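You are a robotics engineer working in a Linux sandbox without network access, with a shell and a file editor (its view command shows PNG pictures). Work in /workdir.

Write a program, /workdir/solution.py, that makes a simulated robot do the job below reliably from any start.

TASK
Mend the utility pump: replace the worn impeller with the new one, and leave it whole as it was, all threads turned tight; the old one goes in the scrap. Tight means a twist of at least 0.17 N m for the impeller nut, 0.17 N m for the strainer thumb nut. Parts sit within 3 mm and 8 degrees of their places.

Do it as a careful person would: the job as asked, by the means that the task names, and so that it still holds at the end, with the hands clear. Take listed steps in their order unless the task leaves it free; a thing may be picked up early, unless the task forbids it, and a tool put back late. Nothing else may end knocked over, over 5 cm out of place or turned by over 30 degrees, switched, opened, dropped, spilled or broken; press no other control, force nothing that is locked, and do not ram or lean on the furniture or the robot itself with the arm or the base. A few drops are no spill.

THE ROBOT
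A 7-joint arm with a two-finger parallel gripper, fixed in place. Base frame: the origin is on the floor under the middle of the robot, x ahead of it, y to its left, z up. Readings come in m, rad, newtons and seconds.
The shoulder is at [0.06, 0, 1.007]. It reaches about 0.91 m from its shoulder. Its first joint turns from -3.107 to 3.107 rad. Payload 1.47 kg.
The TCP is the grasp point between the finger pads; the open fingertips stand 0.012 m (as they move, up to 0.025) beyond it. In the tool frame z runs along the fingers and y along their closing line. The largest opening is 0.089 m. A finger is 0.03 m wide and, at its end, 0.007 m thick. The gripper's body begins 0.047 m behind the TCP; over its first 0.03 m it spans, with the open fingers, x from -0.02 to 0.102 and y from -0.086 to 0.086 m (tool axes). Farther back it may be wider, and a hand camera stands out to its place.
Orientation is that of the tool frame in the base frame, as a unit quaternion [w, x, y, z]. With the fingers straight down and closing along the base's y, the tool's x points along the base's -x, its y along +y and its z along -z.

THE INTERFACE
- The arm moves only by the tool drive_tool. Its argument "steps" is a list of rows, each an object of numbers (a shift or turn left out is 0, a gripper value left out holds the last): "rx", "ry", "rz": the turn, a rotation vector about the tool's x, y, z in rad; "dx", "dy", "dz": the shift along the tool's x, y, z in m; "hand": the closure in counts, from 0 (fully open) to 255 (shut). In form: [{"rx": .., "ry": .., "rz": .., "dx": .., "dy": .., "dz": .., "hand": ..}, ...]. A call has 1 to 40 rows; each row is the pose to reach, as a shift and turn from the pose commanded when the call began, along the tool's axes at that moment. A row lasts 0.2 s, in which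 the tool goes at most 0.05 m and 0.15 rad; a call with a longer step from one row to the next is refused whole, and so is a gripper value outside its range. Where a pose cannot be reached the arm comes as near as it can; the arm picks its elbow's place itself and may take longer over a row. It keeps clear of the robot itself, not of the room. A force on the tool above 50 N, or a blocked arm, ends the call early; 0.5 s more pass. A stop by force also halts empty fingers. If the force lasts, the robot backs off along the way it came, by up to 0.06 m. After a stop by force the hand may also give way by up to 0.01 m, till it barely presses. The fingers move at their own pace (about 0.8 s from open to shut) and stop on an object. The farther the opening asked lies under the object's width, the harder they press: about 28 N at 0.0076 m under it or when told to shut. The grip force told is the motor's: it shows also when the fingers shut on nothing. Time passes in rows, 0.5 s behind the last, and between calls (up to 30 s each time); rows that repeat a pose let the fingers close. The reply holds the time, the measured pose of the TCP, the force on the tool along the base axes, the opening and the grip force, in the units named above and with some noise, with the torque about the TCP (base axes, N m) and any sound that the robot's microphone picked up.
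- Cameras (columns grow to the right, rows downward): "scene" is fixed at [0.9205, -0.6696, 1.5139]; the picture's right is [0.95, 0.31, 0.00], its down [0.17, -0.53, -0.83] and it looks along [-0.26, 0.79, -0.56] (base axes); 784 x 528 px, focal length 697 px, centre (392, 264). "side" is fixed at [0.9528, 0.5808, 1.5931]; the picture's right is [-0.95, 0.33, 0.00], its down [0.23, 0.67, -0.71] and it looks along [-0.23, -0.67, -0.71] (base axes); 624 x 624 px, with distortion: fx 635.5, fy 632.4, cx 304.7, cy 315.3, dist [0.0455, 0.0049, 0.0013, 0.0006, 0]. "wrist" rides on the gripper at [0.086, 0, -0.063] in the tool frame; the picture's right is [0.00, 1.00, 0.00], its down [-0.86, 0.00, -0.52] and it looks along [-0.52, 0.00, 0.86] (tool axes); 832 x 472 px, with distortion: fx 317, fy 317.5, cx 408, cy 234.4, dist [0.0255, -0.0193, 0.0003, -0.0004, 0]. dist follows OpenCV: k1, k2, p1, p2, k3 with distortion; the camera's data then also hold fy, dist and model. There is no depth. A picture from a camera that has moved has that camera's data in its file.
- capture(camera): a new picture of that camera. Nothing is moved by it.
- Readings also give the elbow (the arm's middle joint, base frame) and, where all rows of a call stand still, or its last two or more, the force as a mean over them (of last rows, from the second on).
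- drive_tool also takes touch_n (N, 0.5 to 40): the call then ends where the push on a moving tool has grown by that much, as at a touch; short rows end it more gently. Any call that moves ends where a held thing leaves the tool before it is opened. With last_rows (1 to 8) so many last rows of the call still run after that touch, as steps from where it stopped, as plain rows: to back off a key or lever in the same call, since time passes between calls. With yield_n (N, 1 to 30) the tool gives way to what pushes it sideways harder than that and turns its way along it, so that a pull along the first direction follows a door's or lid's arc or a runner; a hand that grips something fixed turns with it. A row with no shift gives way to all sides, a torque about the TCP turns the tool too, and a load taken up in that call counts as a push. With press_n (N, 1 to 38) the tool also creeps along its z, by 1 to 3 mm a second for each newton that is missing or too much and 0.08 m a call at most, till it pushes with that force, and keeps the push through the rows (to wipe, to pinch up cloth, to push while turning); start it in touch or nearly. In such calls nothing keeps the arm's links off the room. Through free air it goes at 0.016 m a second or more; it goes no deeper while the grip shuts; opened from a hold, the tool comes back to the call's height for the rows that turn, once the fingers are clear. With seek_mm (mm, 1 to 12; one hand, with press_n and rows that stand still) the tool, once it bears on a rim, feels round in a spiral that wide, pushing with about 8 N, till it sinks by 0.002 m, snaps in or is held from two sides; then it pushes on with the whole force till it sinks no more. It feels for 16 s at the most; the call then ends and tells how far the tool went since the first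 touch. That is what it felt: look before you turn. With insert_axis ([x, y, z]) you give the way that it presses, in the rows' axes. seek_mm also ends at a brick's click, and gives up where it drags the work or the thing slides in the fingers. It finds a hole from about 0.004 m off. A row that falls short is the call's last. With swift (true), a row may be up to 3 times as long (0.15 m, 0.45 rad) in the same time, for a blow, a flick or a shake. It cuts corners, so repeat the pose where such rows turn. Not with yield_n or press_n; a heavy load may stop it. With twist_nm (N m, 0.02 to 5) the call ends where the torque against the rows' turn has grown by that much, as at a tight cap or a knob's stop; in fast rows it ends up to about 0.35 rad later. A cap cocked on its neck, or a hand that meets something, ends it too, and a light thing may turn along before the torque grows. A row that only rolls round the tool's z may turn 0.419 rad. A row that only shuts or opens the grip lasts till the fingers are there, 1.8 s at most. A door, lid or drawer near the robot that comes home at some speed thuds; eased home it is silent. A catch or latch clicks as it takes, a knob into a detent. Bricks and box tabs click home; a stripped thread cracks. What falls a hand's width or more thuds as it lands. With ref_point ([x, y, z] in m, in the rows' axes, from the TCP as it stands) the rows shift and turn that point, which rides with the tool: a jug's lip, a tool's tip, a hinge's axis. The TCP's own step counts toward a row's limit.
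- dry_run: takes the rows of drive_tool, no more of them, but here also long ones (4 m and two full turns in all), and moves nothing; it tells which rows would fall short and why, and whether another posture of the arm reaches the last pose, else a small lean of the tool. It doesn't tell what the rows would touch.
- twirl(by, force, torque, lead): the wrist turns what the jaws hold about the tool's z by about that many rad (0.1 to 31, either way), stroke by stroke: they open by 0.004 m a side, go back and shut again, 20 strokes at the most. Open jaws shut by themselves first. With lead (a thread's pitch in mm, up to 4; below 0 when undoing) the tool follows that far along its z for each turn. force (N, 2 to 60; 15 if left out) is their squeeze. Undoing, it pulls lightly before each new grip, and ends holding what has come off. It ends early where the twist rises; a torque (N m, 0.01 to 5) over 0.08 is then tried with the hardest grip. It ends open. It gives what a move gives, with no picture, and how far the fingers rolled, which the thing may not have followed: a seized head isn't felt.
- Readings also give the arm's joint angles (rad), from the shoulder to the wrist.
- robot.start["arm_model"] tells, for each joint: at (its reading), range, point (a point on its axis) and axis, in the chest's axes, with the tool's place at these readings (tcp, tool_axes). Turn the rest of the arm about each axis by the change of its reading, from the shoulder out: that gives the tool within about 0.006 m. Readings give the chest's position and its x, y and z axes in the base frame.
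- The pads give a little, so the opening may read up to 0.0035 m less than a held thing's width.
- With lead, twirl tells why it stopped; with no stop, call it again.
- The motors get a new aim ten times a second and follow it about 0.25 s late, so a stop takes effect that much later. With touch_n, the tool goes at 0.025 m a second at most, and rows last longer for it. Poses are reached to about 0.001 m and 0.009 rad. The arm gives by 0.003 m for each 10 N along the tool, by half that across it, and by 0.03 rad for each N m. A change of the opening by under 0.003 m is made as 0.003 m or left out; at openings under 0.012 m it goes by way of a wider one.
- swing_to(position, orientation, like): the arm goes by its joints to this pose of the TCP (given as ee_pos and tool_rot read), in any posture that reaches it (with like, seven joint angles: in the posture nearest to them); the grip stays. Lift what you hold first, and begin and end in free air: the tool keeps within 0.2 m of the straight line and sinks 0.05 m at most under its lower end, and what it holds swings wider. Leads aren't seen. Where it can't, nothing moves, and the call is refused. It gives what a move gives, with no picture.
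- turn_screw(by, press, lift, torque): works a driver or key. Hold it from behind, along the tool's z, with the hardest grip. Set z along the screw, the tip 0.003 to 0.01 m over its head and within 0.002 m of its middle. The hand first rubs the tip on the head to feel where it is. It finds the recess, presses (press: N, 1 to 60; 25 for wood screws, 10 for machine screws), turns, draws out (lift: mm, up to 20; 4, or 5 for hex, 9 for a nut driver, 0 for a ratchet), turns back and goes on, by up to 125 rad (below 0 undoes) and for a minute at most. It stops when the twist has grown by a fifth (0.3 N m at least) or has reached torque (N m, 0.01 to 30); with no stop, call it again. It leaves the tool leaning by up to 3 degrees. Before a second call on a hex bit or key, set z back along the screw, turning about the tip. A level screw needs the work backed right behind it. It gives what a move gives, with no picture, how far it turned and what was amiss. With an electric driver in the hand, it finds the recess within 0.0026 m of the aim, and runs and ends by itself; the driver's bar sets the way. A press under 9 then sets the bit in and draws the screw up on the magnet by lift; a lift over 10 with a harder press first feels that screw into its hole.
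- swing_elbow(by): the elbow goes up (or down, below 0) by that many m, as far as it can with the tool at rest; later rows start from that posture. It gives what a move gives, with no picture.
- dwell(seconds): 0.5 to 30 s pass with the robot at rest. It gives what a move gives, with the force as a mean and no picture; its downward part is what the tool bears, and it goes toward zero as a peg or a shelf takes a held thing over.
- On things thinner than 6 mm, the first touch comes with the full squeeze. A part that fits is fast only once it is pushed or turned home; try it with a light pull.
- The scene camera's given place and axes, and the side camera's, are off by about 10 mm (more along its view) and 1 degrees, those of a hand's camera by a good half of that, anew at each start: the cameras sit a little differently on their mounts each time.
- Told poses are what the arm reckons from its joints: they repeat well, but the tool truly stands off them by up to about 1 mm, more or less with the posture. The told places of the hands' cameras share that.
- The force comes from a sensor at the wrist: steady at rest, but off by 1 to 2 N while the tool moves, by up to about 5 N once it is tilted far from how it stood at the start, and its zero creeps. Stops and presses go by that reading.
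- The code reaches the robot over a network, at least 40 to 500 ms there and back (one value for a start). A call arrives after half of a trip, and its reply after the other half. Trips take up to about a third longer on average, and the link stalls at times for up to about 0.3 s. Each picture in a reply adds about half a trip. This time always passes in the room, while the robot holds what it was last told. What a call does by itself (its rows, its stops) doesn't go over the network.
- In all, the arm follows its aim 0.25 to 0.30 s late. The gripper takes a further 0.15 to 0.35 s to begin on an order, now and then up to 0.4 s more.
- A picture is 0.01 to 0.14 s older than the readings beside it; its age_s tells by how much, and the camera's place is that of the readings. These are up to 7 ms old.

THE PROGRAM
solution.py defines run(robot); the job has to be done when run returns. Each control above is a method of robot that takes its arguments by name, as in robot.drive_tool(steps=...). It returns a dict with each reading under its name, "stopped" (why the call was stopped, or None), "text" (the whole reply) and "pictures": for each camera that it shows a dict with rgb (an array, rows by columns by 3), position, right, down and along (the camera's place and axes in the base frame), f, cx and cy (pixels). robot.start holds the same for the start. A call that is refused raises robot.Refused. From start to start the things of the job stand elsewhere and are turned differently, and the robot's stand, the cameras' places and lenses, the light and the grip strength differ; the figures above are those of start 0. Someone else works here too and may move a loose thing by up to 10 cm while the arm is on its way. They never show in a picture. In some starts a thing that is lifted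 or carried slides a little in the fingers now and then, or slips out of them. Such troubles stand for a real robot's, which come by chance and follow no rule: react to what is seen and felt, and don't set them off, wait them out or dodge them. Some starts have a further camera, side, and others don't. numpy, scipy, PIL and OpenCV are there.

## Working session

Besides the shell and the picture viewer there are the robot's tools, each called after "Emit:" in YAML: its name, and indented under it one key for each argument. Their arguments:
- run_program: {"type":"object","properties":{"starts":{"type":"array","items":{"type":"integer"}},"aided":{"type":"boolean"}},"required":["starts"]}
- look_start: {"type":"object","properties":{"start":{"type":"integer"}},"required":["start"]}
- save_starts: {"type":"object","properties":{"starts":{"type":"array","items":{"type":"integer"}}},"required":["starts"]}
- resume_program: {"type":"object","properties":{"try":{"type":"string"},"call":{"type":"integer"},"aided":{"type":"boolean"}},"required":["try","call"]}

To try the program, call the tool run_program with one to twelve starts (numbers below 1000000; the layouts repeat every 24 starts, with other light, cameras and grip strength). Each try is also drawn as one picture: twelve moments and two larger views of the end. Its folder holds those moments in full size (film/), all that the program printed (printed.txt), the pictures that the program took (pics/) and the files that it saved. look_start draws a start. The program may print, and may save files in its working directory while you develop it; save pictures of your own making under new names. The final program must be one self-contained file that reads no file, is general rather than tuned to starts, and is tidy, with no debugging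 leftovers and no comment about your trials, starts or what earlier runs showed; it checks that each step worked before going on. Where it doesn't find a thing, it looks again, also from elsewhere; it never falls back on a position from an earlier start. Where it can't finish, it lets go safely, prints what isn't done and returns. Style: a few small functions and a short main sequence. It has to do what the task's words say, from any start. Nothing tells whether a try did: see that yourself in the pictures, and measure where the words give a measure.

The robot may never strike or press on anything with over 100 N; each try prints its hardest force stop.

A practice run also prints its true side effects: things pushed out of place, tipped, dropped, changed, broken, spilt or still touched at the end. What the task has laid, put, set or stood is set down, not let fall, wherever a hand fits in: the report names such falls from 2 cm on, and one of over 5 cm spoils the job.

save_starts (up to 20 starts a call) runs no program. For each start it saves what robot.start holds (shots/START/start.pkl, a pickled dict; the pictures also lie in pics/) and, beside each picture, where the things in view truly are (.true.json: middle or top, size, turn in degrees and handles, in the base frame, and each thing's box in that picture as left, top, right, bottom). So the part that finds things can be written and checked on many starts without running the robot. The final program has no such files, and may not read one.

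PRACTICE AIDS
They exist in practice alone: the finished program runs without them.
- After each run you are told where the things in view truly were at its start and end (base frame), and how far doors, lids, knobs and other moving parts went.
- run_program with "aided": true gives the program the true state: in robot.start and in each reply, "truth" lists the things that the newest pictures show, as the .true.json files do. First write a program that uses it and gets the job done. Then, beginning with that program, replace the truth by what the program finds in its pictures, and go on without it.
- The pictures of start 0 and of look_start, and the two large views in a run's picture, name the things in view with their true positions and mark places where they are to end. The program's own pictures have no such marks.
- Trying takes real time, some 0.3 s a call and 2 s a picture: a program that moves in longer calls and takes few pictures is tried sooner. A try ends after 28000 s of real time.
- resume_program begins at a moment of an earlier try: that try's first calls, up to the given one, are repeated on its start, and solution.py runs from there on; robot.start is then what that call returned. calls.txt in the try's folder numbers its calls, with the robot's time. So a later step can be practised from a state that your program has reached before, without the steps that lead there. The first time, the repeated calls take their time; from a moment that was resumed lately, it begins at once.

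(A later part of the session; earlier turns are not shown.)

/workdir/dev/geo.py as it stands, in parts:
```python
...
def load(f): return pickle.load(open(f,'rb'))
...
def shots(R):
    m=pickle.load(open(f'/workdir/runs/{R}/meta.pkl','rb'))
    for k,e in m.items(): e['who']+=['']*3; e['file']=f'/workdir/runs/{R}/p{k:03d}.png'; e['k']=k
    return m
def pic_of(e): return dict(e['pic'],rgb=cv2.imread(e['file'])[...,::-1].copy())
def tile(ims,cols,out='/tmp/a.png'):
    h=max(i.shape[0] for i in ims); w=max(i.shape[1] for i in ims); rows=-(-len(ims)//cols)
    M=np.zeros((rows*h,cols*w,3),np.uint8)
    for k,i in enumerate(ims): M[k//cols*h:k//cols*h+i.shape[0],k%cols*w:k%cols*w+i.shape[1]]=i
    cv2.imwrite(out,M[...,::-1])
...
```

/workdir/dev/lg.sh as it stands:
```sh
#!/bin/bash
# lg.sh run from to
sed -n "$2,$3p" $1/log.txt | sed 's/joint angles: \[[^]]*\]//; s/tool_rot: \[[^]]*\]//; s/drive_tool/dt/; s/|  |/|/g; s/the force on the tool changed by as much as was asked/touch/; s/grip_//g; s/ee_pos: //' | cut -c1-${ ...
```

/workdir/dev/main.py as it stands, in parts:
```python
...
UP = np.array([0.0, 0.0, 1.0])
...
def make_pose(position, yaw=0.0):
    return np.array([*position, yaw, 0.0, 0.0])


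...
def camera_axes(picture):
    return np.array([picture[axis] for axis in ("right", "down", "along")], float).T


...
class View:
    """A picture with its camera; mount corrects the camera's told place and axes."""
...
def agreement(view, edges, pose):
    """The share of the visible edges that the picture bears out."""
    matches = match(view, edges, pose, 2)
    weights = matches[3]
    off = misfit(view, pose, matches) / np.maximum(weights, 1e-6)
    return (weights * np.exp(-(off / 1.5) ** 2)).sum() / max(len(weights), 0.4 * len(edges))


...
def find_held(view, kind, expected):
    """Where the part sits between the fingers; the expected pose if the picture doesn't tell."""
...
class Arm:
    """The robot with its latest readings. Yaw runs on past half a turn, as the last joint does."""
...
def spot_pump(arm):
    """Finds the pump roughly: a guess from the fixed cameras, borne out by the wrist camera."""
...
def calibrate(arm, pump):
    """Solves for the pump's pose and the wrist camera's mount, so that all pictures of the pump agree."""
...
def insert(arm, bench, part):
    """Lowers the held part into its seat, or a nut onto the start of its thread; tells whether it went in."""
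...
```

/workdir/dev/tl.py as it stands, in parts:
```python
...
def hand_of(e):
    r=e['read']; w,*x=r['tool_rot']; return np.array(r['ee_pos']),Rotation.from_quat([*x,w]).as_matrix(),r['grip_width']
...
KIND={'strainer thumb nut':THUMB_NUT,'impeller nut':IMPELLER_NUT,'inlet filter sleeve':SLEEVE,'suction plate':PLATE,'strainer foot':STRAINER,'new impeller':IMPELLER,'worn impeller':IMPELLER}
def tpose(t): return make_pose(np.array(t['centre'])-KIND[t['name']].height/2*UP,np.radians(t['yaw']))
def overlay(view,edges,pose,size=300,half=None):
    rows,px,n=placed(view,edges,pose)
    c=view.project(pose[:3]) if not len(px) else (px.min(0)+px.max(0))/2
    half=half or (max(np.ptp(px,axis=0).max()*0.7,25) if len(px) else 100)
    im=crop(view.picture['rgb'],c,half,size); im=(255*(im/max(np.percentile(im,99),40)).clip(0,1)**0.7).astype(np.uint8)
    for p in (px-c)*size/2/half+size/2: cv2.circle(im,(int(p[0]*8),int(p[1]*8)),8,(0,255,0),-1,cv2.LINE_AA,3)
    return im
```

```bash
cd /workdir && dev/lg.sh runs/012_start1 101 290 300 | sed 's/torque: \[[^]]*\] |//; s/drive<//; s/<handle//' | grep -v capture | cut -c1-230
```

```text
101 dt [filter sleeve] set_fingers<set_down<park  :: t: 536.4 | [0.3194, -0.3299, 0.7645] | force: [0.1, -0.1, 0.2] |  width: 0.0737 | force: 0.0 | 
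102 dt [filter sleeve] move<rise<set_down  :: t: 537.8 | [0.3194, -0.3296, 0.8346] | force: [-0.1, 0.1, 0.3] |  width: 0.0737 | force: 0.1 | 
104 dt [filter sleeve] move<rise<set_down  :: t: 540.1 | [0.32, -0.3295, 0.9692] | force: [-0.1, -0.1, 0.2] |  width: 0.0737 | force: 0.2 | 
105 dt [suction plate] move<reach_for  :: t: 541.9 | [0.519, -0.2199, 0.9689] | force: [-0.1, -0.2, 0.4] |  width: 0.0737 | force: 0.0 | 
106 dt [suction plate] set_fingers<reach_for  :: t: 543.3 | [0.5191, -0.2203, 0.9684] | force: [0.3, 0.1, 0.3] |  width: 0.0557 | force: 0.0 | 
107 dt [suction plate] move<reach_for  :: t: 544.4 | [0.5185, -0.2199, 0.9241] | force: [0.4, -0.1, 0.3] |  width: 0.0557 | force: 0.1 | 
108 dt [suction plate] feel<reach_for {'touch_n': 3.5} :: t: 546.0 | [0.5188, -0.2194, 0.898] | force: [0.0, -0.1, 0.3] |  width: 0.0557 | force: 0.2 | 
109 dt [suction plate] set_fingers<lift  :: t: 547.5 | [0.5189, -0.2194, 0.8984] | force: [-0.4, 0.0, 1.6] |  width: 0.0389 | force: 27.7 | 
110 dt [suction plate] move<rise<lift  :: t: 548.9 | [0.519, -0.2199, 0.9692] | force: [0.1, 0.2, -1.1] |  width: 0.0389 | force: 28.1 | 
111 dt [suction plate] move<set_down<park  :: t: 550.9 | [0.3946, -0.0198, 0.9681] | force: [0.0, -0.1, -0.6] |  width: 0.0389 | force: 28.0 | 
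112 dt [suction plate] move<set_down<park  :: t: 552.3 | [0.3939, -0.0197, 0.8242] | force: [0.4, 0.0, -1.1] |  width: 0.0389 | force: 27.4 | 
113 dt [suction plate] feel<set_down<park {'touch_n': 3.5} :: t: 555.2 | [0.3931, -0.0198, 0.7754] | force: [0.1, 0.0, -0.5] |  width: 0.0389 | force: 27.3 | stopped in row 2: touch
114 dt [suction plate] set_fingers<set_down<park  :: t: 556.5 | [0.3939, -0.0197, 0.7753] | force: [0.3, 0.0, 0.3] |  width: 0.0551 | force: 0.1 | 
115 dt [suction plate] move<rise<set_down  :: t: 557.9 | [0.3942, -0.0198, 0.8391] | force: [-0.1, 0.2, 0.2] |  width: 0.0551 | force: 0.1 | 
117 dt [suction plate] move<rise<set_down  :: t: 560.4 | [0.3941, -0.0199, 0.969] | force: [0.2, -0.2, -0.1] |  width: 0.0551 | force: 0.1 | 
118 dt [impeller nut] move<reach_for  :: t: 563.0 | [0.519, -0.2193, 0.9689] | force: [0.1, 0.1, 0.3] |  width: 0.0551 | force: 0.0 | 
119 dt [impeller nut] set_fingers<reach_for  :: t: 565.4 | [0.5189, -0.2195, 0.9688] | force: [0.1, -0.2, 0.4] |  width: 0.0371 | force: 0.1 | 
120 dt [impeller nut] move<reach_for  :: t: 566.4 | [0.5194, -0.2204, 0.9307] | force: [0.3, 0.1, 0.3] |  width: 0.0371 | force: 0.1 | 
121 dt [impeller nut] feel<reach_for {'touch_n': 3.5} :: t: 568.0 | [0.5191, -0.22, 0.9058] | force: [0.1, 0.0, 0.2] |  width: 0.0371 | force: 0.0 | 
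122 twirl [impeller nut] twirl<lift {'by': -31, 'lead': -1.0, 'force': 30} :: t: 640.8 | [0.5194, -0.2202, 0.9077] | force: [0.3, -0.2, 0.2] |  width: 0.0313 | force: 0.0 | fingers rolled: -14.853 | strokes: 7
123 twirl [impeller nut] twirl<lift {'by': -31, 'lead': -1.0, 'force': 30} :: t: 703.1 | [0.5193, -0.22, 0.9094] | force: [0.0, -0.2, 0.1] |  width: 0.0313 | force: 0.1 | fingers rolled: -12.566 | strokes: 5
124 twirl [impeller nut] twirl<lift {'by': -31, 'lead': -1.0, 'force': 30} :: t: 761.5 | [0.5188, -0.2192, 0.9155] | force: [0.0, 0.5, -0.5] |  width: 0.0203 | force: 27.5 | fingers rolled: -12.566 | strokes: 5 | stopped: it has c
125 dt [impeller nut] move<rise<lift  :: t: 762.7 | [0.5189, -0.2192, 0.9668] | force: [0.0, 0.4, -0.3] |  width: 0.0203 | force: 27.6 | 
126 dt [impeller nut] move<set_down<park  :: t: 766.9 | [0.3043, -0.241, 0.9645] | force: [0.2, 0.4, -0.1] |  width: 0.0203 | force: 28.5 | 
127 dt [impeller nut] move<set_down<park  :: t: 768.3 | [0.3043, -0.2392, 0.8208] | force: [0.2, -0.1, -0.5] |  width: 0.0203 | force: 27.7 | 
128 dt [impeller nut] feel<set_down<park {'touch_n': 3.5} :: t: 771.6 | [0.3045, -0.2399, 0.765] | force: [0.0, 0.2, 0.2] |  width: 0.0203 | force: 28.3 | stopped in row 2: touch
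129 dt [impeller nut] set_fingers<set_down<park  :: t: 772.8 | [0.3045, -0.24, 0.7649] | force: [0.2, 0.2, 0.0] |  width: 0.0371 | force: 0.2 | 
130 dt [impeller nut] move<rise<set_down  :: t: 774.2 | [0.3045, -0.2398, 0.8356] | force: [-0.2, 0.2, -0.5] |  width: 0.0371 | force: 0.0 | 
132 dt [impeller nut] move<rise<set_down  :: t: 776.5 | [0.3043, -0.2398, 0.9696] | force: [0.0, 0.5, 0.1] |  width: 0.0371 | force: 0.1 | 
133 dt [worn impeller] move<reach_for  :: t: 779.1 | [0.5182, -0.2197, 0.9692] | force: [0.1, 0.1, 0.1] |  width: 0.0371 | force: 0.2 | 
134 dt [worn impeller] move<reach_for  :: t: 780.9 | [0.5204, -0.2192, 0.919] | force: [0.2, 0.2, -0.2] |  width: 0.0371 | force: 0.1 | 
135 dt [worn impeller] feel<reach_for {'touch_n': 3.5} :: t: 782.5 | [0.5191, -0.2199, 0.8939] | force: [-0.1, -0.1, 0.0] |  width: 0.0371 | force: 0.0 | 
136 dt [worn impeller] set_fingers<lift  :: t: 783.9 | [0.5192, -0.22, 0.8942] | force: [0.0, -0.2, 0.1] |  width: 0.0203 | force: 27.9 | 
137 dt [worn impeller] move<rise<lift  :: t: 785.5 | [0.5186, -0.2207, 0.98] | force: [-0.1, 0.0, -0.5] |  width: 0.0203 | force: 28.0 | 
138 dt [worn impeller] move<search<locate_tray  :: t: 787.8 | [0.5391, -0.4875, 0.9986] | force: [-0.1, -0.1, -0.8] |  width: 0.0203 | force: 27.8 | 
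140 dt [worn impeller] move<set_down<scrap  :: t: 791.9 | [0.5402, -0.4897, 0.9812] | force: [-0.2, -0.3, -0.3] |  width: 0.0203 | force: 28.3 | 
141 dt [worn impeller] move<set_down<scrap  :: t: 793.5 | [0.5391, -0.4894, 0.8392] | force: [-0.6, 0.3, -0.5] |  width: 0.0203 | force: 27.7 | 
142 dt [worn impeller] feel<set_down<scrap {'touch_n': 3.5} :: t: 796.5 | [0.5392, -0.4894, 0.7899] | force: [-0.3, -0.1, 0.1] |  width: 0.0203 | force: 27.7 | stopped in row 2: touch
143 dt [worn impeller] set_fingers<set_down<scrap  :: t: 797.7 | [0.5392, -0.4894, 0.7899] | force: [-0.1, 0.2, 0.1] |  width: 0.0383 | force: 0.1 | 
144 dt [worn impeller] move<rise<set_down  :: t: 799.1 | [0.5392, -0.4899, 0.8541] | force: [-0.1, 0.1, -0.1] |  width: 0.0383 | force: 0.2 | 
146 dt [worn impeller] move<rise<set_down  :: t: 801.3 | [0.5391, -0.4893, 0.9681] | force: [-0.2, 0.2, -0.6] |  width: 0.0383 | force: 0.1 | 
147 dt [worn impeller] move<search<locate_tray  :: t: 805.0 | [0.5392, -0.4904, 1.0001] | force: [0.0, 0.1, 0.3] |  width: 0.0383 | force: 0.1 | 
149 dt [new impeller] set_fingers  :: t: 807.0 | [0.5394, -0.4903, 0.9998] | force: [-0.1, 0.1, 0.3] |  width: 0.0876 | force: 0.1 | 
150 dt [new impeller] move<search<locate  :: t: 810.4 | [0.3907, -0.2571, 0.9685] | force: [-0.3, 0.0, -0.1] |  width: 0.0876 | force: 0.2 | 
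152 dt [new impeller] move<reach_for  :: t: 811.6 | [0.3904, -0.257, 0.9694] | force: [-0.1, 0.1, 0.1] |  width: 0.0876 | force: 0.0 | 
153 dt [new impeller] set_fingers<reach_for  :: t: 813.4 | [0.3905, -0.257, 0.9695] | force: [-0.3, 0.0, 0.0] |  width: 0.0383 | force: 0.1 | 
154 dt [new impeller] move<reach_for  :: t: 814.7 | [0.3911, -0.2563, 0.8496] | force: [-0.1, -0.2, -0.3] |  width: 0.0383 | force: 0.1 | 
156 dt [new impeller] move<reach_for  :: t: 816.0 | [0.3909, -0.2578, 0.8056] | force: [0.1, 0.3, 0.0] |  width: 0.0383 | force: 0.2 | 
158 dt [new impeller] feel<reach_for {'touch_n': 3.5} :: t: 818.0 | [0.3907, -0.2576, 0.7795] | force: [-0.2, 0.0, 0.1] |  width: 0.0383 | force: 0.1 | 
159 dt [new impeller] set_fingers<lift  :: t: 819.4 | [0.3907, -0.2577, 0.7808] | force: [-0.3, -0.2, 0.0] |  width: 0.0215 | force: 27.9 | 
160 dt [new impeller] move<rise<lift  :: t: 822.1 | [0.3897, -0.2581, 0.9799] | force: [-0.1, 0.0, -0.5] |  width: 0.0215 | force: 27.8 | 
161 dt [new impeller] move<insert<fit  :: t: 826.7 | [0.5201, -0.2197, 0.9805] | force: [-0.1, -0.2, -0.3] |  width: 0.0215 | force: 28.4 | 
163 dt [new impeller] move<insert<fit  :: t: 827.8 | [0.5199, -0.2197, 0.9807] | force: [-0.1, 0.0, -0.5] |  width: 0.0215 | force: 28.0 | 
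164 dt [new impeller] feel<insert<fit {'touch_n': 3.5} :: t: 832.3 | [0.5187, -0.2201, 0.8944] | force: [0.2, -0.2, 0.5] |  width: 0.0215 | force: 28.0 | stopped in row 3: touch
165 dt [new impeller] set_fingers<fit  :: t: 833.5 | [0.5187, -0.2201, 0.8944] | force: [0.1, 0.0, 0.2] |  width: 0.0383 | force: 0.0 | 
166 dt [new impeller] move<rise  :: t: 834.9 | [0.5189, -0.2204, 0.9698] | force: [-0.1, 0.1, -0.2] |  width: 0.0383 | force: 0.0 | 
167 dt [impeller nut] set_fingers  :: t: 836.6 | [0.5191, -0.2205, 0.9689] | force: [-0.2, 0.2, 0.2] |  width: 0.0873 | force: 0.1 | 
168 dt [impeller nut] move<search<locate  :: t: 838.4 | [0.3038, -0.2394, 0.9675] | force: [-0.4, -0.1, 0.2] |  width: 0.0873 | force: 0.0 | 
170 dt [impeller nut] move<reach_for  :: t: 839.5 | [0.3036, -0.2393, 0.9696] | force: [0.0, 0.2, 0.0] |  width: 0.0873 | force: 0.0 | 
171 dt [impeller nut] set_fingers<reach_for  :: t: 840.9 | [0.3037, -0.2393, 0.9696] | force: [-0.1, 0.1, -0.1] |  width: 0.038 | force: 0.1 | 
172 dt [impeller nut] move<reach_for  :: t: 842.3 | [0.3023, -0.2395, 0.8361] | force: [-0.1, 0.3, 0.0] |  width: 0.038 | force: 0.0 | 
174 dt [impeller nut] move<reach_for  :: t: 843.6 | [0.3037, -0.2405, 0.7909] | force: [-0.1, 0.2, 0.0] |  width: 0.038 | force: 0.2 | 
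176 dt [impeller nut] feel<reach_for {'touch_n': 3.5} :: t: 845.4 | [0.3035, -0.2391, 0.7649] | force: [-0.2, -0.3, 0.2] |  width: 0.038 | force: 0.1 | 
177 dt [impeller nut] set_fingers<lift  :: t: 846.9 | [0.3035, -0.2392, 0.765] | force: [-0.3, 0.1, 0.0] |  width: 0.0203 | force: 27.9 | 
178 dt [impeller nut] move<rise<lift  :: t: 850.5 | [0.3046, -0.2397, 0.9658] | force: [0.0, 0.0, -0.5] |  width: 0.0203 | force: 27.7 | 
179 dt [impeller nut] move<insert<fit  :: t: 852.5 | [0.5185, -0.2198, 0.9658] | force: [-0.2, 0.2, -0.3] |  width: 0.0203 | force: 28.3 | 
181 dt [impeller nut] move<insert<fit  :: t: 853.6 | [0.5184, -0.22, 0.9656] | force: [0.0, 0.1, -0.4] |  width: 0.0203 | force: 28.4 | 
182 dt [impeller nut] feel<insert<fit {'touch_n': 3.5} :: t: 856.8 | [0.5189, -0.2197, 0.911] | force: [-0.3, 0.3, 0.7] |  width: 0.0203 | force: 27.8 | stopped in row 2: touch
183 dt [impeller nut] set_fingers<fit  :: t: 858.2 | [0.5189, -0.2197, 0.9109] | force: [0.0, 0.2, 0.1] |  width: 0.0371 | force: 0.1 | 
184 dt [impeller nut] move<tighten<fit  :: t: 859.1 | [0.5188, -0.2197, 0.9118] | force: [-0.2, 0.1, 0.1] |  width: 0.0371 | force: 0.0 | 
185 twirl [impeller nut] twirl<tighten<fit {'by': 31, 'lead': 1.0, 'force': 30, 'torque': 0.25} :: t: 923.0 | [0.5198, -0.2201, 0.9092] | force: [0.1, -0.1, 0.0] |  width: 0.0313 | force: 0.1 | fingers rolled: 19.024 | strokes: 7
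186 twirl [impeller nut] twirl<tighten<fit {'by': 31, 'lead': 1.0, 'force': 30, 'torque': 0.25} :: t: 984.0 | [0.5192, -0.2196, 0.9072] | force: [0.3, 0.0, 0.1] |  width: 0.0316 | force: 0.0 | fingers rolled: 15.708 | strokes: 6
187 twirl [impeller nut] twirl<tighten<fit {'by': 31, 'lead': 1.0, 'force': 30, 'torque': 0.25} :: t: 1009.7 | [0.5203, -0.2186, 0.9054] | force: [0.2, 0.1, -0.1] |  width: 0.0313 | force: 0.0 | fingers rolled: 2.583 | strokes: 3 
188 dt [impeller nut] move<rise  :: t: 1011.1 | [0.5199, -0.2186, 0.9687] | force: [0.5, 0.2, -0.3] |  width: 0.0313 | force: 0.0 | 
189 dt [suction plate] set_fingers  :: t: 1013.0 | [0.5199, -0.2186, 0.9686] | force: [0.5, 0.1, 0.1] |  width: 0.0879 | force: 0.0 | 
190 dt [suction plate] move<search<locate  :: t: 1017.5 | [0.394, -0.0199, 0.9691] | force: [0.6, 0.1, -0.1] |  width: 0.0879 | force: 0.0 | 
192 dt [suction plate] move<reach_for  :: t: 1018.8 | [0.3947, -0.0193, 0.9683] | force: [0.4, 0.0, 0.0] |  width: 0.0879 | force: 0.1 | 
193 dt [suction plate] set_fingers<reach_for  :: t: 1020.4 | [0.3947, -0.0191, 0.9682] | force: [0.6, 0.0, 0.1] |  width: 0.056 | force: 0.1 | 
194 dt [suction plate] move<reach_for  :: t: 1021.9 | [0.3938, -0.0203, 0.8393] | force: [1.0, 0.2, -0.3] |  width: 0.056 | force: 0.0 | 
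196 dt [suction plate] move<reach_for  :: t: 1024.2 | [0.3956, -0.0193, 0.7939] | force: [0.4, 0.4, 0.0] |  width: 0.056 | force: 0.1 | 
198 dt [suction plate] feel<reach_for {'touch_n': 3.5} :: t: 1026.3 | [0.3947, -0.0204, 0.7687] | force: [0.5, 0.2, -0.2] |  width: 0.056 | force: 0.0 | 
199 dt [suction plate] set_fingers<lift  :: t: 1027.7 | [0.3949, -0.0204, 0.7689] | force: [0.7, 0.3, 0.1] |  width: 0.0389 | force: 28.0 | 
200 dt [suction plate] move<rise<lift  :: t: 1030.4 | [0.394, -0.02, 0.9694] | force: [0.5, 0.1, -1.2] |  width: 0.0389 | force: 27.9 | 
201 dt [suction plate] move<insert<fit  :: t: 1032.3 | [0.5198, -0.2204, 0.968] | force: [0.4, 0.1, -1.2] |  width: 0.0389 | force: 27.4 | 
203 dt [suction plate] move<insert<fit  :: t: 1033.5 | [0.5188, -0.2202, 0.9684] | force: [0.6, 0.1, -1.0] |  width: 0.0389 | force: 28.4 | 
204 dt [suction plate] feel<insert<fit {'touch_n': 3.5} :: t: 1037.3 | [0.5188, -0.2189, 0.899] | force: [0.1, 0.7, 1.8] |  width: 0.0389 | force: 28.2 | stopped in row 2: touch
205 dt [suction plate] set_fingers<fit  :: t: 1038.5 | [0.5187, -0.2189, 0.899] | force: [0.5, 0.0, -0.1] |  width: 0.0551 | force: 0.0 | 
206 dt [suction plate] move<rise  :: t: 1039.9 | [0.5191, -0.2186, 0.9687] | force: [0.7, 0.0, -0.3] |  width: 0.0551 | force: 0.1 | 
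207 dt [filter sleeve] set_fingers  :: t: 1041.8 | [0.5191, -0.2188, 0.9687] | force: [0.7, 0.0, -0.1] |  width: 0.0873 | force: 0.1 | 
208 dt [filter sleeve] move<search<locate  :: t: 1043.6 | [0.3189, -0.3297, 0.9689] | force: [0.2, 0.9, -0.1] |  width: 0.0873 | force: 0.1 | 
210 dt [filter sleeve] move<reach_for  :: t: 1044.7 | [0.3211, -0.3297, 0.9687] | force: [0.4, 0.3, 0.0] |  width: 0.0873 | force: 0.0 | 
211 dt [filter sleeve] set_fingers<reach_for  :: t: 1045.9 | [0.3211, -0.3297, 0.9687] | force: [0.6, 0.2, -0.1] |  width: 0.0731 | force: 0.0 | 
212 dt [filter sleeve] move<reach_for  :: t: 1047.3 | [0.3203, -0.3302, 0.8352] | force: [0.8, 0.0, -0.4] |  width: 0.0731 | force: 0.0 | 
214 dt [filter sleeve] move<reach_for  :: t: 1048.6 | [0.3204, -0.3296, 0.7891] | force: [0.2, -0.2, -0.1] |  width: 0.0731 | force: 0.0 | 
216 dt [filter sleeve] feel<reach_for {'touch_n': 3.5} :: t: 1050.5 | [0.3202, -0.3305, 0.7653] | force: [0.6, 0.2, 0.1] |  width: 0.0731 | force: 0.2 | 
217 dt [filter sleeve] set_fingers<lift  :: t: 1052.3 | [0.3203, -0.3302, 0.7654] | force: [0.4, 0.3, 0.0] |  width: 0.0568 | force: 16.7 | 
218 dt [filter sleeve] move<rise<lift  :: t: 1055.0 | [0.3208, -0.3303, 0.965] | force: [0.8, 0.1, -0.5] |  width: 0.0568 | force: 16.8 | 
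219 dt [filter sleeve] move<insert<fit  :: t: 1057.6 | [0.5182, -0.2202, 0.9635] | force: [0.6, 0.2, -0.1] |  width: 0.0568 | force: 16.8 | 
221 dt [filter sleeve] move<insert<fit  :: t: 1058.7 | [0.5214, -0.2197, 0.9637] | force: [0.5, 0.1, -0.5] |  width: 0.0568 | force: 16.6 | 
222 dt [filter sleeve] feel<insert<fit {'touch_n': 3.5} :: t: 1061.6 | [0.5212, -0.2198, 0.9151] | force: [0.5, 0.0, -0.1] |  width: 0.0568 | force: 16.8 | stopped in row 2: touch
223 dt [filter sleeve] seek<insert<fit {'press_n': 8, 'seek_mm': 3} :: t: 1079.7 | [0.52, -0.2177, 0.8953] | force: [1.2, -2.3, 7.3] |  width: 0.0568 | force: 16.3 | the tool went since the first touch: [-0.0022, 0.0022, -0.004]
224 dt [filter sleeve] set_fingers<fit  :: t: 1082.1 | [0.5205, -0.2175, 0.8955] | force: [-0.1, -1.1, 0.4] |  width: 0.0731 | force: 0.0 | 
225 dt [filter sleeve] move<rise  :: t: 1083.5 | [0.5196, -0.214, 0.9627] | force: [0.4, 0.4, -0.4] |  width: 0.0737 | force: 0.0 | 
226 dt [strainer foot] set_fingers  :: t: 1084.7 | [0.5203, -0.2142, 0.9632] | force: [0.4, 0.1, -0.2] |  width: 0.0876 | force: 0.0 | 
227 dt [strainer foot] move<search<locate  :: t: 1086.6 | [0.5674, -0.0051, 0.9683] | force: [0.5, 0.1, 0.3] |  width: 0.0876 | force: 0.1 | 
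229 dt [strainer foot] move<reach_for  :: t: 1087.8 | [0.5684, -0.005, 0.9679] | force: [0.5, 0.2, -0.2] |  width: 0.0876 | force: 0.0 | 
230 dt [strainer foot] set_fingers<reach_for  :: t: 1089.5 | [0.5685, -0.0051, 0.9679] | force: [0.6, 0.2, -0.1] |  width: 0.0313 | force: 0.1 | 
231 dt [strainer foot] move<reach_for  :: t: 1090.7 | [0.5688, -0.0059, 0.8665] | force: [0.4, 0.3, 0.1] |  width: 0.0313 | force: 0.1 | 
233 dt [strainer foot] move<reach_for  :: t: 1092.2 | [0.5687, -0.0041, 0.8221] | force: [0.6, 0.2, 0.0] |  width: 0.0313 | force: 0.1 | 
235 dt [strainer foot] feel<reach_for {'touch_n': 3.5} :: t: 1094.3 | [0.5685, -0.0048, 0.7968] | force: [0.3, 0.4, -0.1] |  width: 0.0313 | force: 0.1 | 
236 dt [strainer foot] set_fingers<lift  :: t: 1095.7 | [0.5686, -0.0048, 0.797] | force: [0.4, 0.2, 0.1] |  width: 0.0139 | force: 28.0 | 
237 dt [strainer foot] move<rise<lift  :: t: 1098.4 | [0.5693, -0.0055, 0.9965] | force: [0.5, 0.1, -1.4] |  width: 0.0139 | force: 28.0 | 
238 dt [strainer foot] move<insert<fit  :: t: 1100.2 | [0.5194, -0.2195, 0.9975] | force: [0.7, 0.2, -1.3] |  width: 0.0139 | force: 27.9 | 
240 dt [strainer foot] move<insert<fit  :: t: 1101.5 | [0.5192, -0.2197, 0.9971] | force: [0.4, 0.2, -1.1] |  width: 0.0139 | force: 28.1 | 
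241 dt [strainer foot] feel<insert<fit {'touch_n': 3.5} :: t: 1105.0 | [0.5198, -0.2205, 0.9354] | force: [0.6, 0.3, -0.5] |  width: 0.0139 | force: 28.4 | stopped in row 2: touch
242 dt [strainer foot] set_fingers<fit  :: t: 1106.2 | [0.5196, -0.2206, 0.9354] | force: [0.6, 0.4, -0.1] |  width: 0.0313 | force: 0.0 | 
243 dt [strainer foot] move<rise  :: t: 1107.2 | [0.5194, -0.2196, 0.9685] | force: [0.3, 0.9, -0.1] |  width: 0.0313 | force: 0.1 | 
244 dt [right thumb nut] set_fingers  :: t: 1108.8 | [0.5196, -0.2198, 0.9685] | force: [0.5, 0.2, 0.0] |  width: 0.0873 | force: 0.1 | 
245 dt [right thumb nut] move<search<locate  :: t: 1111.0 | [0.6685, 0.0557, 0.9688] | force: [0.7, -0.3, 0.2] |  width: 0.0873 | force: 0.0 | 
247 dt [right thumb nut] move<reach_for  :: t: 1112.1 | [0.6684, 0.0557, 0.9683] | force: [0.9, 0.4, -0.1] |  width: 0.0873 | force: 0.0 | 
248 dt [right thumb nut] set_fingers<reach_for  :: t: 1113.7 | [0.6684, 0.0557, 0.9684] | force: [0.4, 0.4, -0.1] |  width: 0.0391 | force: 0.1 | 
249 dt [right thumb nut] move<reach_for  :: t: 1115.3 | [0.6677, 0.0552, 0.8349] | force: [0.4, 0.5, -0.4] |  width: 0.0391 | force: 0.1 | 
251 dt [right thumb nut] move<reach_for  :: t: 1116.6 | [0.6696, 0.0552, 0.7918] | force: [0.5, 0.1, 0.3] |  width: 0.0391 | force: 0.1 | 
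253 dt [right thumb nut] feel<reach_for {'touch_n': 3.5} :: t: 1118.5 | [0.669, 0.0555, 0.7656] | force: [0.8, 0.5, 0.4] |  width: 0.0391 | force: 0.0 | 
254 dt [right thumb nut] set_fingers<lift  :: t: 1119.9 | [0.6688, 0.0559, 0.7657] | force: [0.6, 0.6, -0.1] |  width: 0.022 | force: 27.7 | 
255 dt [right thumb nut] move<rise<lift  :: t: 1122.9 | [0.6692, 0.0552, 0.9656] | force: [0.6, 0.5, -0.4] |  width: 0.022 | force: 28.2 | 
256 dt [right thumb nut] move<insert<fit  :: t: 1125.5 | [0.5187, -0.2754, 0.9659] | force: [0.5, 0.7, -0.2] |  width: 0.022 | force: 27.9 | 
258 dt [right thumb nut] move<insert<fit  :: t: 1126.6 | [0.5197, -0.2752, 0.9657] | force: [0.5, 0.2, -0.3] |  width: 0.022 | force: 28.1 | 
259 dt [right thumb nut] feel<insert<fit {'touch_n': 3.5} :: t: 1128.8 | [0.5189, -0.2755, 0.9366] | force: [1.0, 0.1, 0.2] |  width: 0.022 | force: 27.6 | stopped in row 1: touch
260 dt [right thumb nut] set_fingers<fit  :: t: 1130.0 | [0.5189, -0.2756, 0.9366] | force: [0.6, 0.4, -0.1] |  width: 0.0391 | force: 0.0 | 
261 dt [right thumb nut] move<tighten<fit  :: t: 1130.8 | [0.5198, -0.276, 0.9363] | force: [0.8, 0.3, 0.2] |  width: 0.0391 | force: 0.1 | 
262 twirl [right thumb nut] twirl<tighten<fit {'by': 31, 'lead': 1.0, 'force': 30, 'torque': 0.25} :: t: 1197.0 | [0.5195, -0.2761, 0.9339] | force: [0.4, 0.4, -0.5] |  width: 0.0345 | force: 0.0 | fingers rolled: 19.548 | strokes
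263 twirl [right thumb nut] twirl<tighten<fit {'by': 31, 'lead': 1.0, 'force': 30, 'torque': 0.25} :: t: 1258.0 | [0.5193, -0.2756, 0.9308] | force: [0.6, 0.6, -0.2] |  width: 0.0339 | force: 0.1 | fingers rolled: 15.359 | strokes
264 twirl [right thumb nut] twirl<tighten<fit {'by': 31, 'lead': 1.0, 'force': 30, 'torque': 0.25} :: t: 1284.0 | [0.5189, -0.276, 0.9299] | force: [0.4, 0.7, -0.2] |  width: 0.0339 | force: 0.1 | fingers rolled: 2.566 | strokes: 
265 dt [right thumb nut] move<rise  :: t: 1285.0 | [0.5191, -0.2758, 0.969] | force: [0.4, 0.6, -0.3] |  width: 0.0339 | force: 0.0 | 
266 dt [left thumb nut] set_fingers  :: t: 1286.7 | [0.5193, -0.2759, 0.9689] | force: [0.5, 0.6, -0.3] |  width: 0.0867 | force: 0.1 | 
267 dt [left thumb nut] move<search<locate  :: t: 1291.1 | [0.6669, -0.0637, 0.9692] | force: [0.6, 0.6, -0.5] |  width: 0.0867 | force: 0.0 | 
269 dt [left thumb nut] move<reach_for  :: t: 1292.2 | [0.6675, -0.064, 0.9678] | force: [0.5, 0.4, -0.4] |  width: 0.0867 | force: 0.2 | 
270 dt [left thumb nut] set_fingers<reach_for  :: t: 1294.0 | [0.6676, -0.064, 0.9682] | force: [0.5, 0.4, -0.3] |  width: 0.0391 | force: 0.0 | 
271 dt [left thumb nut] move<reach_for  :: t: 1295.5 | [0.6681, -0.0635, 0.8372] | force: [0.7, 0.7, 0.2] |  width: 0.0391 | force: 0.1 | 
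273 dt [left thumb nut] move<reach_for  :: t: 1296.9 | [0.6664, -0.064, 0.7894] | force: [0.5, 0.8, -0.2] |  width: 0.0391 | force: 0.1 | 
275 dt [left thumb nut] feel<reach_for {'touch_n': 3.5} :: t: 1298.7 | [0.667, -0.0641, 0.766] | force: [0.6, 0.6, -0.3] |  width: 0.0391 | force: 0.2 | 
276 dt [left thumb nut] set_fingers<lift  :: t: 1300.1 | [0.667, -0.0641, 0.7662] | force: [0.5, 0.6, -0.1] |  width: 0.022 | force: 27.8 | 
277 dt [left thumb nut] move<rise<lift  :: t: 1302.9 | [0.6677, -0.0639, 0.9662] | force: [0.6, 0.7, -0.3] |  width: 0.022 | force: 28.0 | 
278 dt [left thumb nut] move<insert<fit  :: t: 1304.5 | [0.5189, -0.1639, 0.9651] | force: [0.7, 0.6, -0.2] |  width: 0.022 | force: 27.7 | 
280 dt [left thumb nut] move<insert<fit  :: t: 1305.7 | [0.5188, -0.1637, 0.9649] | force: [0.8, 0.7, -0.5] |  width: 0.022 | force: 27.3 | 
281 dt [left thumb nut] feel<insert<fit {'touch_n': 3.5} :: t: 1307.8 | [0.5185, -0.164, 0.9369] | force: [0.8, 0.2, 0.1] |  width: 0.022 | force: 28.0 | stopped in row 1: touch
282 dt [left thumb nut] set_fingers<fit  :: t: 1309.0 | [0.5185, -0.1639, 0.9369] | force: [0.6, 0.5, -0.3] |  width: 0.0391 | force: 0.2 | 
283 dt [left thumb nut] move<tighten<fit  :: t: 1309.8 | [0.5198, -0.1638, 0.9369] | force: [0.6, 0.6, -0.3] |  width: 0.0391 | force: 0.1 | 
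284 twirl [left thumb nut] twirl<tighten<fit {'by': 31, 'lead': 1.0, 'force': 30, 'torque': 0.25} :: t: 1373.4 | [0.5195, -0.1638, 0.9333] | force: [0.6, 0.7, -0.4] |  width: 0.0339 | force: 0.1 | fingers rolled: 18.675 | strokes:
285 twirl [left thumb nut] twirl<tighten<fit {'by': 31, 'lead': 1.0, 'force': 30, 'torque': 0.25} :: t: 1436.1 | [0.5195, -0.164, 0.9309] | force: [1.0, 0.6, -0.2] |  width: 0.0339 | force: 0.0 | fingers rolled: 15.708 | strokes: 
286 twirl [left thumb nut] twirl<tighten<fit {'by': 31, 'lead': 1.0, 'force': 30, 'torque': 0.25} :: t: 1471.2 | [0.5198, -0.1636, 0.9297] | force: [0.8, 0.4, -0.5] |  width: 0.0339 | force: 0.0 | fingers rolled: 3.857 | strokes: 
287 dt [left thumb nut] move<rise  :: t: 1472.2 | [0.5197, -0.1636, 0.9686] | force: [0.6, 0.5, -0.6] |  width: 0.0339 | force: 0.1 | 
288 dt [] move<search<check_whole  :: t: 1473.4 | [0.5198, -0.2203, 1.0087] | force: [1.0, 0.4, -1.1] |  width: 0.0339 | force: 0.0 | 
290 dt [] move<rise<withdraw  :: t: 1475.3 | [0.5189, -0.2196, 1.0902] | force: [0.9, 0.6, -0.7] |  width: 0.0339 | force: 0.0 | 
```

```bash
cd /workdir && sed -n '70p;187p;221,226p;264p;286p' runs/012_start1/log.txt; cd dev; python - <<'E'
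from tl import *
m=shots('012_start1')
for k,e in m.items():
    if e['who'][1]=='insert':
        tcp,ax,w=hand_of(e)
        for t in e['truth']:
            if t['name'] in KIND and np.linalg.norm(np.array(t['centre'])-tcp)<0.05: print(k,e['part'],t['name'],(tpose(t)[:3]-tcp+KIND[t['name']].hold*UP)*1000,t['tilt'],t['yaw'])
for k in (75,228,239,289):
    print(k,[(t['name'],t.get('centre'),t.get('tilt'),t['yaw']) for t in m[k]['truth']])
E
```

```text
70 drive_tool [strainer foot] drive<move<set_down<park  :: t: 490.8 | ee_pos: [0.5689, -0.0055, 0.8524] | tool_rot: [0.002, 1.0, -0.001, 0.003] | force: [0.0, -0.2, 0.2] | torque: [0.02, 0.0, 0.01] | grip_width: 0.0 | grip_force: 21.4 | joint angles: [-0.019, 0.269, 0.01, 2.053, -0.009, 0.815, 0.0] | heard: thud | stopped in row 4: the held thing left the tool; the commanded pose is now the measured one
187 twirl [impeller nut] twirl<tighten<fit<handle {'by': 31, 'lead': 1.0, 'force': 30, 'torque': 0.25} :: t: 1009.7 | ee_pos: [0.5203, -0.2186, 0.9054] | tool_rot: [0.001, -0.389, 0.921, -0.005] | force: [0.2, 0.1, -0.1] | torque: [-0.02, 0.04, 0.02] | grip_width: 0.0313 | grip_force: 0.0 | joint angles: [-0.079, 0.202, -0.384, 1.995, 0.086, 0.951, 1.838] | fingers rolled: 2.583 | strokes: 3 | stopped: the twist at the wrist rose to the torque asked for
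221 drive_tool [filter sleeve] drive<move<insert<fit  :: t: 1058.7 | ee_pos: [0.5214, -0.2197, 0.9637] | tool_rot: [0.003, 1.0, 0.0, 0.0] | force: [0.5, 0.1, -0.5] | torque: [-0.03, 0.05, 0.01] | grip_width: 0.0568 | grip_force: 16.6 | joint angles: [0.089, 0.162, -0.567, 1.883, 0.091, 1.121, -0.511]
222 drive_tool [filter sleeve] drive<feel<insert<fit {'touch_n': 3.5} :: t: 1061.6 | ee_pos: [0.5212, -0.2198, 0.9151] | tool_rot: [0.003, 1.0, 0.0, -0.001] | force: [0.5, 0.0, -0.1] | torque: [0.0, 0.08, 0.02] | grip_width: 0.0568 | grip_force: 16.8 | joint angles: [0.075, 0.216, -0.552, 1.965, 0.127, 0.993, -0.538] | stopped in row 2: the force on the tool changed by as much as was asked
223 drive_tool [filter sleeve] seek<insert<fit<handle {'press_n': 8, 'seek_mm': 3} :: t: 1079.7 | ee_pos: [0.52, -0.2177, 0.8953] | tool_rot: [0.0, 1.0, -0.006, 0.001] | force: [1.2, -2.3, 7.3] | torque: [0.09, 0.16, -0.03] | grip_width: 0.0568 | grip_force: 16.3 | joint angles: [0.051, 0.236, -0.524, 2.0, 0.147, 0.941, -0.534] | the tool went since the first touch: [-0.0022, 0.0022, -0.004]
224 drive_tool [filter sleeve] set_fingers<fit<handle  :: t: 1082.1 | ee_pos: [0.5205, -0.2175, 0.8955] | tool_rot: [-0.001, 1.0, -0.015, 0.001] | force: [-0.1, -1.1, 0.4] | torque: [-0.02, 0.1, 0.06] | grip_width: 0.0731 | grip_force: 0.0 | joint angles: [0.052, 0.236, -0.524, 1.998, 0.148, 0.942, -0.517]
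225 drive_tool [filter sleeve] drive<move<rise<handle  :: t: 1083.5 | ee_pos: [0.5196, -0.214, 0.9627] | tool_rot: [-0.001, 1.0, -0.015, 0.001] | force: [0.4, 0.4, -0.4] | torque: [-0.06, 0.1, 0.0] | grip_width: 0.0737 | grip_force: 0.0 | joint angles: [0.065, 0.147, -0.531, 1.901, 0.084, 1.115, -0.468]
226 drive_tool [strainer foot] set_fingers<handle  :: t: 1084.7 | ee_pos: [0.5203, -0.2142, 0.9632] | tool_rot: [-0.001, 1.0, -0.015, 0.001] | force: [0.4, 0.1, -0.2] | torque: [-0.03, 0.07, 0.01] | grip_width: 0.0876 | grip_force: 0.0 | joint angles: [0.065, 0.147, -0.531, 1.897, 0.084, 1.117, -0.468]
264 twirl [right thumb nut] twirl<tighten<fit<handle {'by': 31, 'lead': 1.0, 'force': 30, 'torque': 0.25} :: t: 1284.0 | ee_pos: [0.5189, -0.276, 0.9299] | tool_rot: [0.003, -0.253, 0.967, -0.003] | force: [0.4, 0.7, -0.2] | torque: [-0.11, 0.07, 0.02] | grip_width: 0.0339 | grip_force: 0.1 | joint angles: [-0.086, 0.274, -0.503, 1.843, 0.15, 1.052, 1.983] | fingers rolled: 2.566 | strokes: 3 | stopped: the twist at the wrist rose to the torque asked for
286 twirl [left thumb nut] twirl<tighten<fit<handle {'by': 31, 'lead': 1.0, 'force': 30, 'torque': 0.25} :: t: 1471.2 | ee_pos: [0.5198, -0.1636, 0.9297] | tool_rot: [-0.001, 0.981, 0.192, 0.002] | force: [0.8, 0.4, -0.5] | torque: [-0.07, 0.11, 0.03] | grip_width: 0.0339 | grip_force: 0.0 | joint angles: [-0.213, 0.098, -0.136, 2.037, 0.023, 1.005, -0.744] | fingers rolled: 3.857 | strokes: 4 | stopped: the twist at the wrist rose to the torque asked for
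162 new impeller new impeller [-0.1 -0.3  1. ] 0 34.0
180 impeller nut impeller nut [ 1.5 -0.2  2.2] 0 -90.0
202 suction plate suction plate [1.2 0.4 1. ] 0 -90.0
220 filter sleeve inlet filter sleeve [-0.2  0.2  0.5] 1 -90.0
239 strainer foot strainer foot [ 0.6 -0.5 -3. ] 0 -90.0
257 right thumb nut strainer thumb nut [ 0.3 -0.6  1.1] 0 -90.0
279 left thumb nut strainer thumb nut [ 1.1 -0.1 -0.1] 0 -90.0
75 [('new impeller', [0.391, -0.257, 0.753], 0, -114.0), ('suction plate', [0.52, -0.22, 0.881], 0, -90.0), ('inlet filter sleeve', [0.52, -0.22, 0.886], 0, -90.0), ('strainer foot', [0.577, -0.004, 0.763], 0, -91.0), ('impeller nut', [0.52, -0.22, 0.887], 0, -90.0), ('strainer thumb nut', [0.669, -0.064, 0.747], 0, -105.0), ('strainer thumb nut', [0.67, 0.056, 0.747], 0, -75.0), ('scrap', None, None, -90.0)]
228 [('new impeller', [0.519, -0.22, 0.867], 0, 30.0), ('suction plate', [0.519, -0.219, 0.881], 0, -90.0), ('inlet filter sleeve', [0.518, -0.218, 0.886], 0, -91.0), ('strainer foot', [0.57, -0.004, 0.763], 0, -90.0), ('impeller nut', [0.52, -0.22, 0.887], 0, -88.0), ('strainer thumb nut', [0.669, -0.064, 0.747], 0, -105.0), ('strainer thumb nut', [0.67, 0.056, 0.747], 0, -75.0), ('worn impeller', [0.54, -0.49, 0.757], 0, 120.0), ('scrap', None, None, -90.0)]
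239 [('new impeller', [0.519, -0.22, 0.867], 0, 30.0), ('suction plate', [0.519, -0.219, 0.881], 0, -90.0), ('strainer foot', [0.52, -0.22, 0.96], 0, -90.0), ('strainer thumb nut', [0.669, -0.064, 0.747], 0, -105.0), ('strainer thumb nut', [0.67, 0.056, 0.747], 0, -75.0), ('worn impeller', [0.54, -0.49, 0.757], 0, 120.0), ('scrap', None, None, -90.0), ('scrap tray', [0.54, -0.49, 0.752], 0, -90.0)]
289 [('new impeller', [0.519, -0.22, 0.867], 0, 30.0), ('suction plate', [0.519, -0.219, 0.881], 0, -90.0), ('strainer foot', [0.521, -0.22, 0.897], 0, -90.0), ('strainer thumb nut', [0.52, -0.164, 0.912], 0, -112.0), ('strainer thumb nut', [0.52, -0.276, 0.912], 0, -107.0), ('worn impeller', [0.54, -0.49, 0.757], 0, 120.0), ('scrap', None, None, -90.0), ('scrap tray', [0.54, -0.49, 0.752], 0, -90.0)]
```

```bash
cd /workdir && grep -h -B1 -A3 "seek_mm" runs/0{0,1}*/log.txt | grep -v capture | sed 's/joint angles: \[[^]]*\]//; s/drive_tool/dt/; s/|  |/|/g; s/the force on the tool changed by as much as was asked/touch/; s/grip_//g; s/ee_pos: //; s/torque: \[[^]]*\] |//' | cut -c1-300 | head -70; sed -n 220,226p runs/012_start1/calls.txt | cut -c1-600
```

```text
314 dt [strainer thumb nut] move<fit {'touch_n': 4} :: t: 1301.6 | [0.555, 0.3936, 0.9433] | tool_rot: [0.0, 0.923, 0.385, 0.003] | force: [0.2, -0.3, -0.2] |  width: 0.022 | force: 28.0 | stopped in row 1: touch
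315 dt [strainer thumb nut] fit {'press_n': 8, 'seek_mm': 3} :: t: 1306.2 | [0.554, 0.3931, 0.9383] | tool_rot: [-0.002, 0.924, 0.382, 0.01] | force: [0.0, -0.2, 0.1] |  width: 0.022 | force: 27.9 | the tool went since the first touch: [-0.0003, -0.0003, -0.0001] | stopped in row 3: it sank and bear
317 twirl [strainer thumb nut] fit {'by': 31, 'lead': 1.0, 'force': 25, 'torque': 0.25} :: t: 1370.4 | [0.5548, 0.3942, 0.9358] | tool_rot: [0.009, -0.456, 0.89, -0.005] | force: [0.1, -0.2, -0.4] |  width: 0.0344 | force: 0.1 | fingers rolled: 18.675 | strokes: 7
318 twirl [strainer thumb nut] fit {'by': 31, 'lead': 1.0, 'force': 25, 'torque': 0.25} :: t: 1432.5 | [0.5541, 0.3938, 0.9334] | tool_rot: [0.001, -0.453, 0.891, -0.006] | force: [0.1, -0.1, -0.4] |  width: 0.0344 | force: 0.0 | fingers rolled: 15.708 | strokes: 6
--
222 dt [filter sleeve] drive<feel<insert<fit {'touch_n': 3.5} :: t: 1061.6 | [0.5212, -0.2198, 0.9151] | tool_rot: [0.003, 1.0, 0.0, -0.001] | force: [0.5, 0.0, -0.1] |  width: 0.0568 | force: 16.8 | stopped in row 2: touch
223 dt [filter sleeve] seek<insert<fit<handle {'press_n': 8, 'seek_mm': 3} :: t: 1079.7 | [0.52, -0.2177, 0.8953] | tool_rot: [0.0, 1.0, -0.006, 0.001] | force: [1.2, -2.3, 7.3] |  width: 0.0568 | force: 16.3 | the tool went since the first touch: [-0.0022, 0.0022, -0.004]
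224 dt [filter sleeve] set_fingers<fit<handle  :: t: 1082.1 | [0.5205, -0.2175, 0.8955] | tool_rot: [-0.001, 1.0, -0.015, 0.001] | force: [-0.1, -1.1, 0.4] |  width: 0.0731 | force: 0.0 | 
225 dt [filter sleeve] drive<move<rise<handle  :: t: 1083.5 | [0.5196, -0.214, 0.9627] | tool_rot: [-0.001, 1.0, -0.015, 0.001] | force: [0.4, 0.4, -0.4] |  width: 0.0737 | force: 0.0 | 
226 dt [strainer foot] set_fingers<handle  :: t: 1084.7 | [0.5203, -0.2142, 0.9632] | tool_rot: [-0.001, 1.0, -0.015, 0.001] | force: [0.4, 0.1, -0.2] |  width: 0.0876 | force: 0.0 | 
220 1057.7 s capture
221 1058.7 s drive_tool
222 1061.6 s drive_tool
223 1079.7 s drive_tool
224 1082.1 s drive_tool
225 1083.5 s drive_tool
226 1084.7 s drive_toolgrep: runs/00*/log.txt: No such file or directory
```

```bash
cd /workdir/dev && cat > rp.py <<'E'
from tl import *
import re, json, main, os
class Fake:
    class Refused(Exception): pass
    def __init__(s,R):
        s.m=shots(R); s.L=[l for l in open(f'/workdir/runs/{R}/log.txt') if l[0].isdigit()]; s.n=0
        f=f'/workdir/runs/{R}/start.pkl'
        s.start=load(f if os.path.exists(f) else f'/workdir/shots/{R.split("start")[1]}/start.pkl')
    def __getattr__(s,name):
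        def call(**kw):
            l=s.L[s.n]; s.n+=1; assert l.split()[1]==name,(name,l)
            if name=='capture': return {'pictures':{kw['camera']:pic_of(s.m[s.n])}}
            r={'stopped':None}
            for f in l.split('::')[1].split('|'):
                if ':' not in f: continue
                k,v=f.strip().split(':',1)
                if k.startswith('stopped'): r['stopped']=v
                else:
                    try: r[k]=json.loads(v)
                    except Exception: pass
            return r
        return call
def calib(R):
    a=Arm(Fake(R)); p=calibrate(a,spot_pump(a)); return a,p
def view3(a,e):
    p=pic_of(e); tcp,ax,w=hand_of(e); p['position']=tcp+camera_axes(p)@a.camera_offset; return View(p,a.mount,(tcp,ax,w))
E
cat > /tmp/t1.py <<'E'
import sys; sys.path.insert(0,'/workdir/dev')
from rp import *
a,p=calib('012_start1'); print(p*1000,a.mount*1000)
m=shots('012_start1'); ims=[]
for k,e in m.items():
    if e['who'][1]=='insert':
        tcp,ax,w=hand_of(e); v=view3(a,e)
        for t in e['truth']:
            if t['name'] in KIND and np.linalg.norm(np.array(t['centre'])-tcp)<0.05:
                kd=KIND[t['name']]; ex=make_pose(tcp-kd.hold*UP,np.arctan2(ax[1,0],ax[0,0])-np.pi/2); h=find_held(v,kd,ex)
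                print(k,t['name'],'est',(h-ex)*1000,'true',(tpose(t)-ex)[:3]*1000,agreement(v,kd.edges,h),agreement(v,kd.edges,ex)); ims+=[overlay(v,kd.edges,h,400)]
tile(ims,4)
E
python /tmp/t1.py
```

```text
[  519.12  -219.81   738.8  -1569.16     0.       0.  ] [-2.67  0.42 -1.65 -2.86 -3.67  0.71]
162 new impeller est [-0.74 -0.07 -0.02 64.42 -6.42 12.46] true [-0.1 -0.3  1. ] 0.5706216457410928 0.4234038617197186
180 impeller nut est [ 0.43 -0.12  1.26  0.    0.85 -2.88] true [ 1.5 -0.2  2.2] 0.8271942411812119 0.3414544367687854
202 suction plate est [ 0.14 -0.06  0.23  1.7  -0.47 10.36] true [1.2 0.4 1. ] 0.7178148870390461 0.629655732115266
220 inlet filter sleeve est [-2.35 -0.01 -2.49  0.    3.6  10.3 ] true [-0.2  0.2  0.5] 0.4655446199071675 0.3334821480058515
239 strainer foot est [-0.45 -0.24 -4.18  0.92 -2.46 11.9 ] true [ 0.6 -0.5 -3. ] 0.8653850739620609 0.12108243654904914
257 strainer thumb nut est [-0.4  -0.16  0.26  0.   -0.55 13.62] true [ 0.3 -0.6  1.1] 0.8569577635513432 0.6339047515694372
279 strainer thumb nut est [ 0.34 -0.12 -0.25  0.    0.57  6.43] true [ 1.1 -0.1 -0.1] 0.8399947147550725 0.5205047642201386
```

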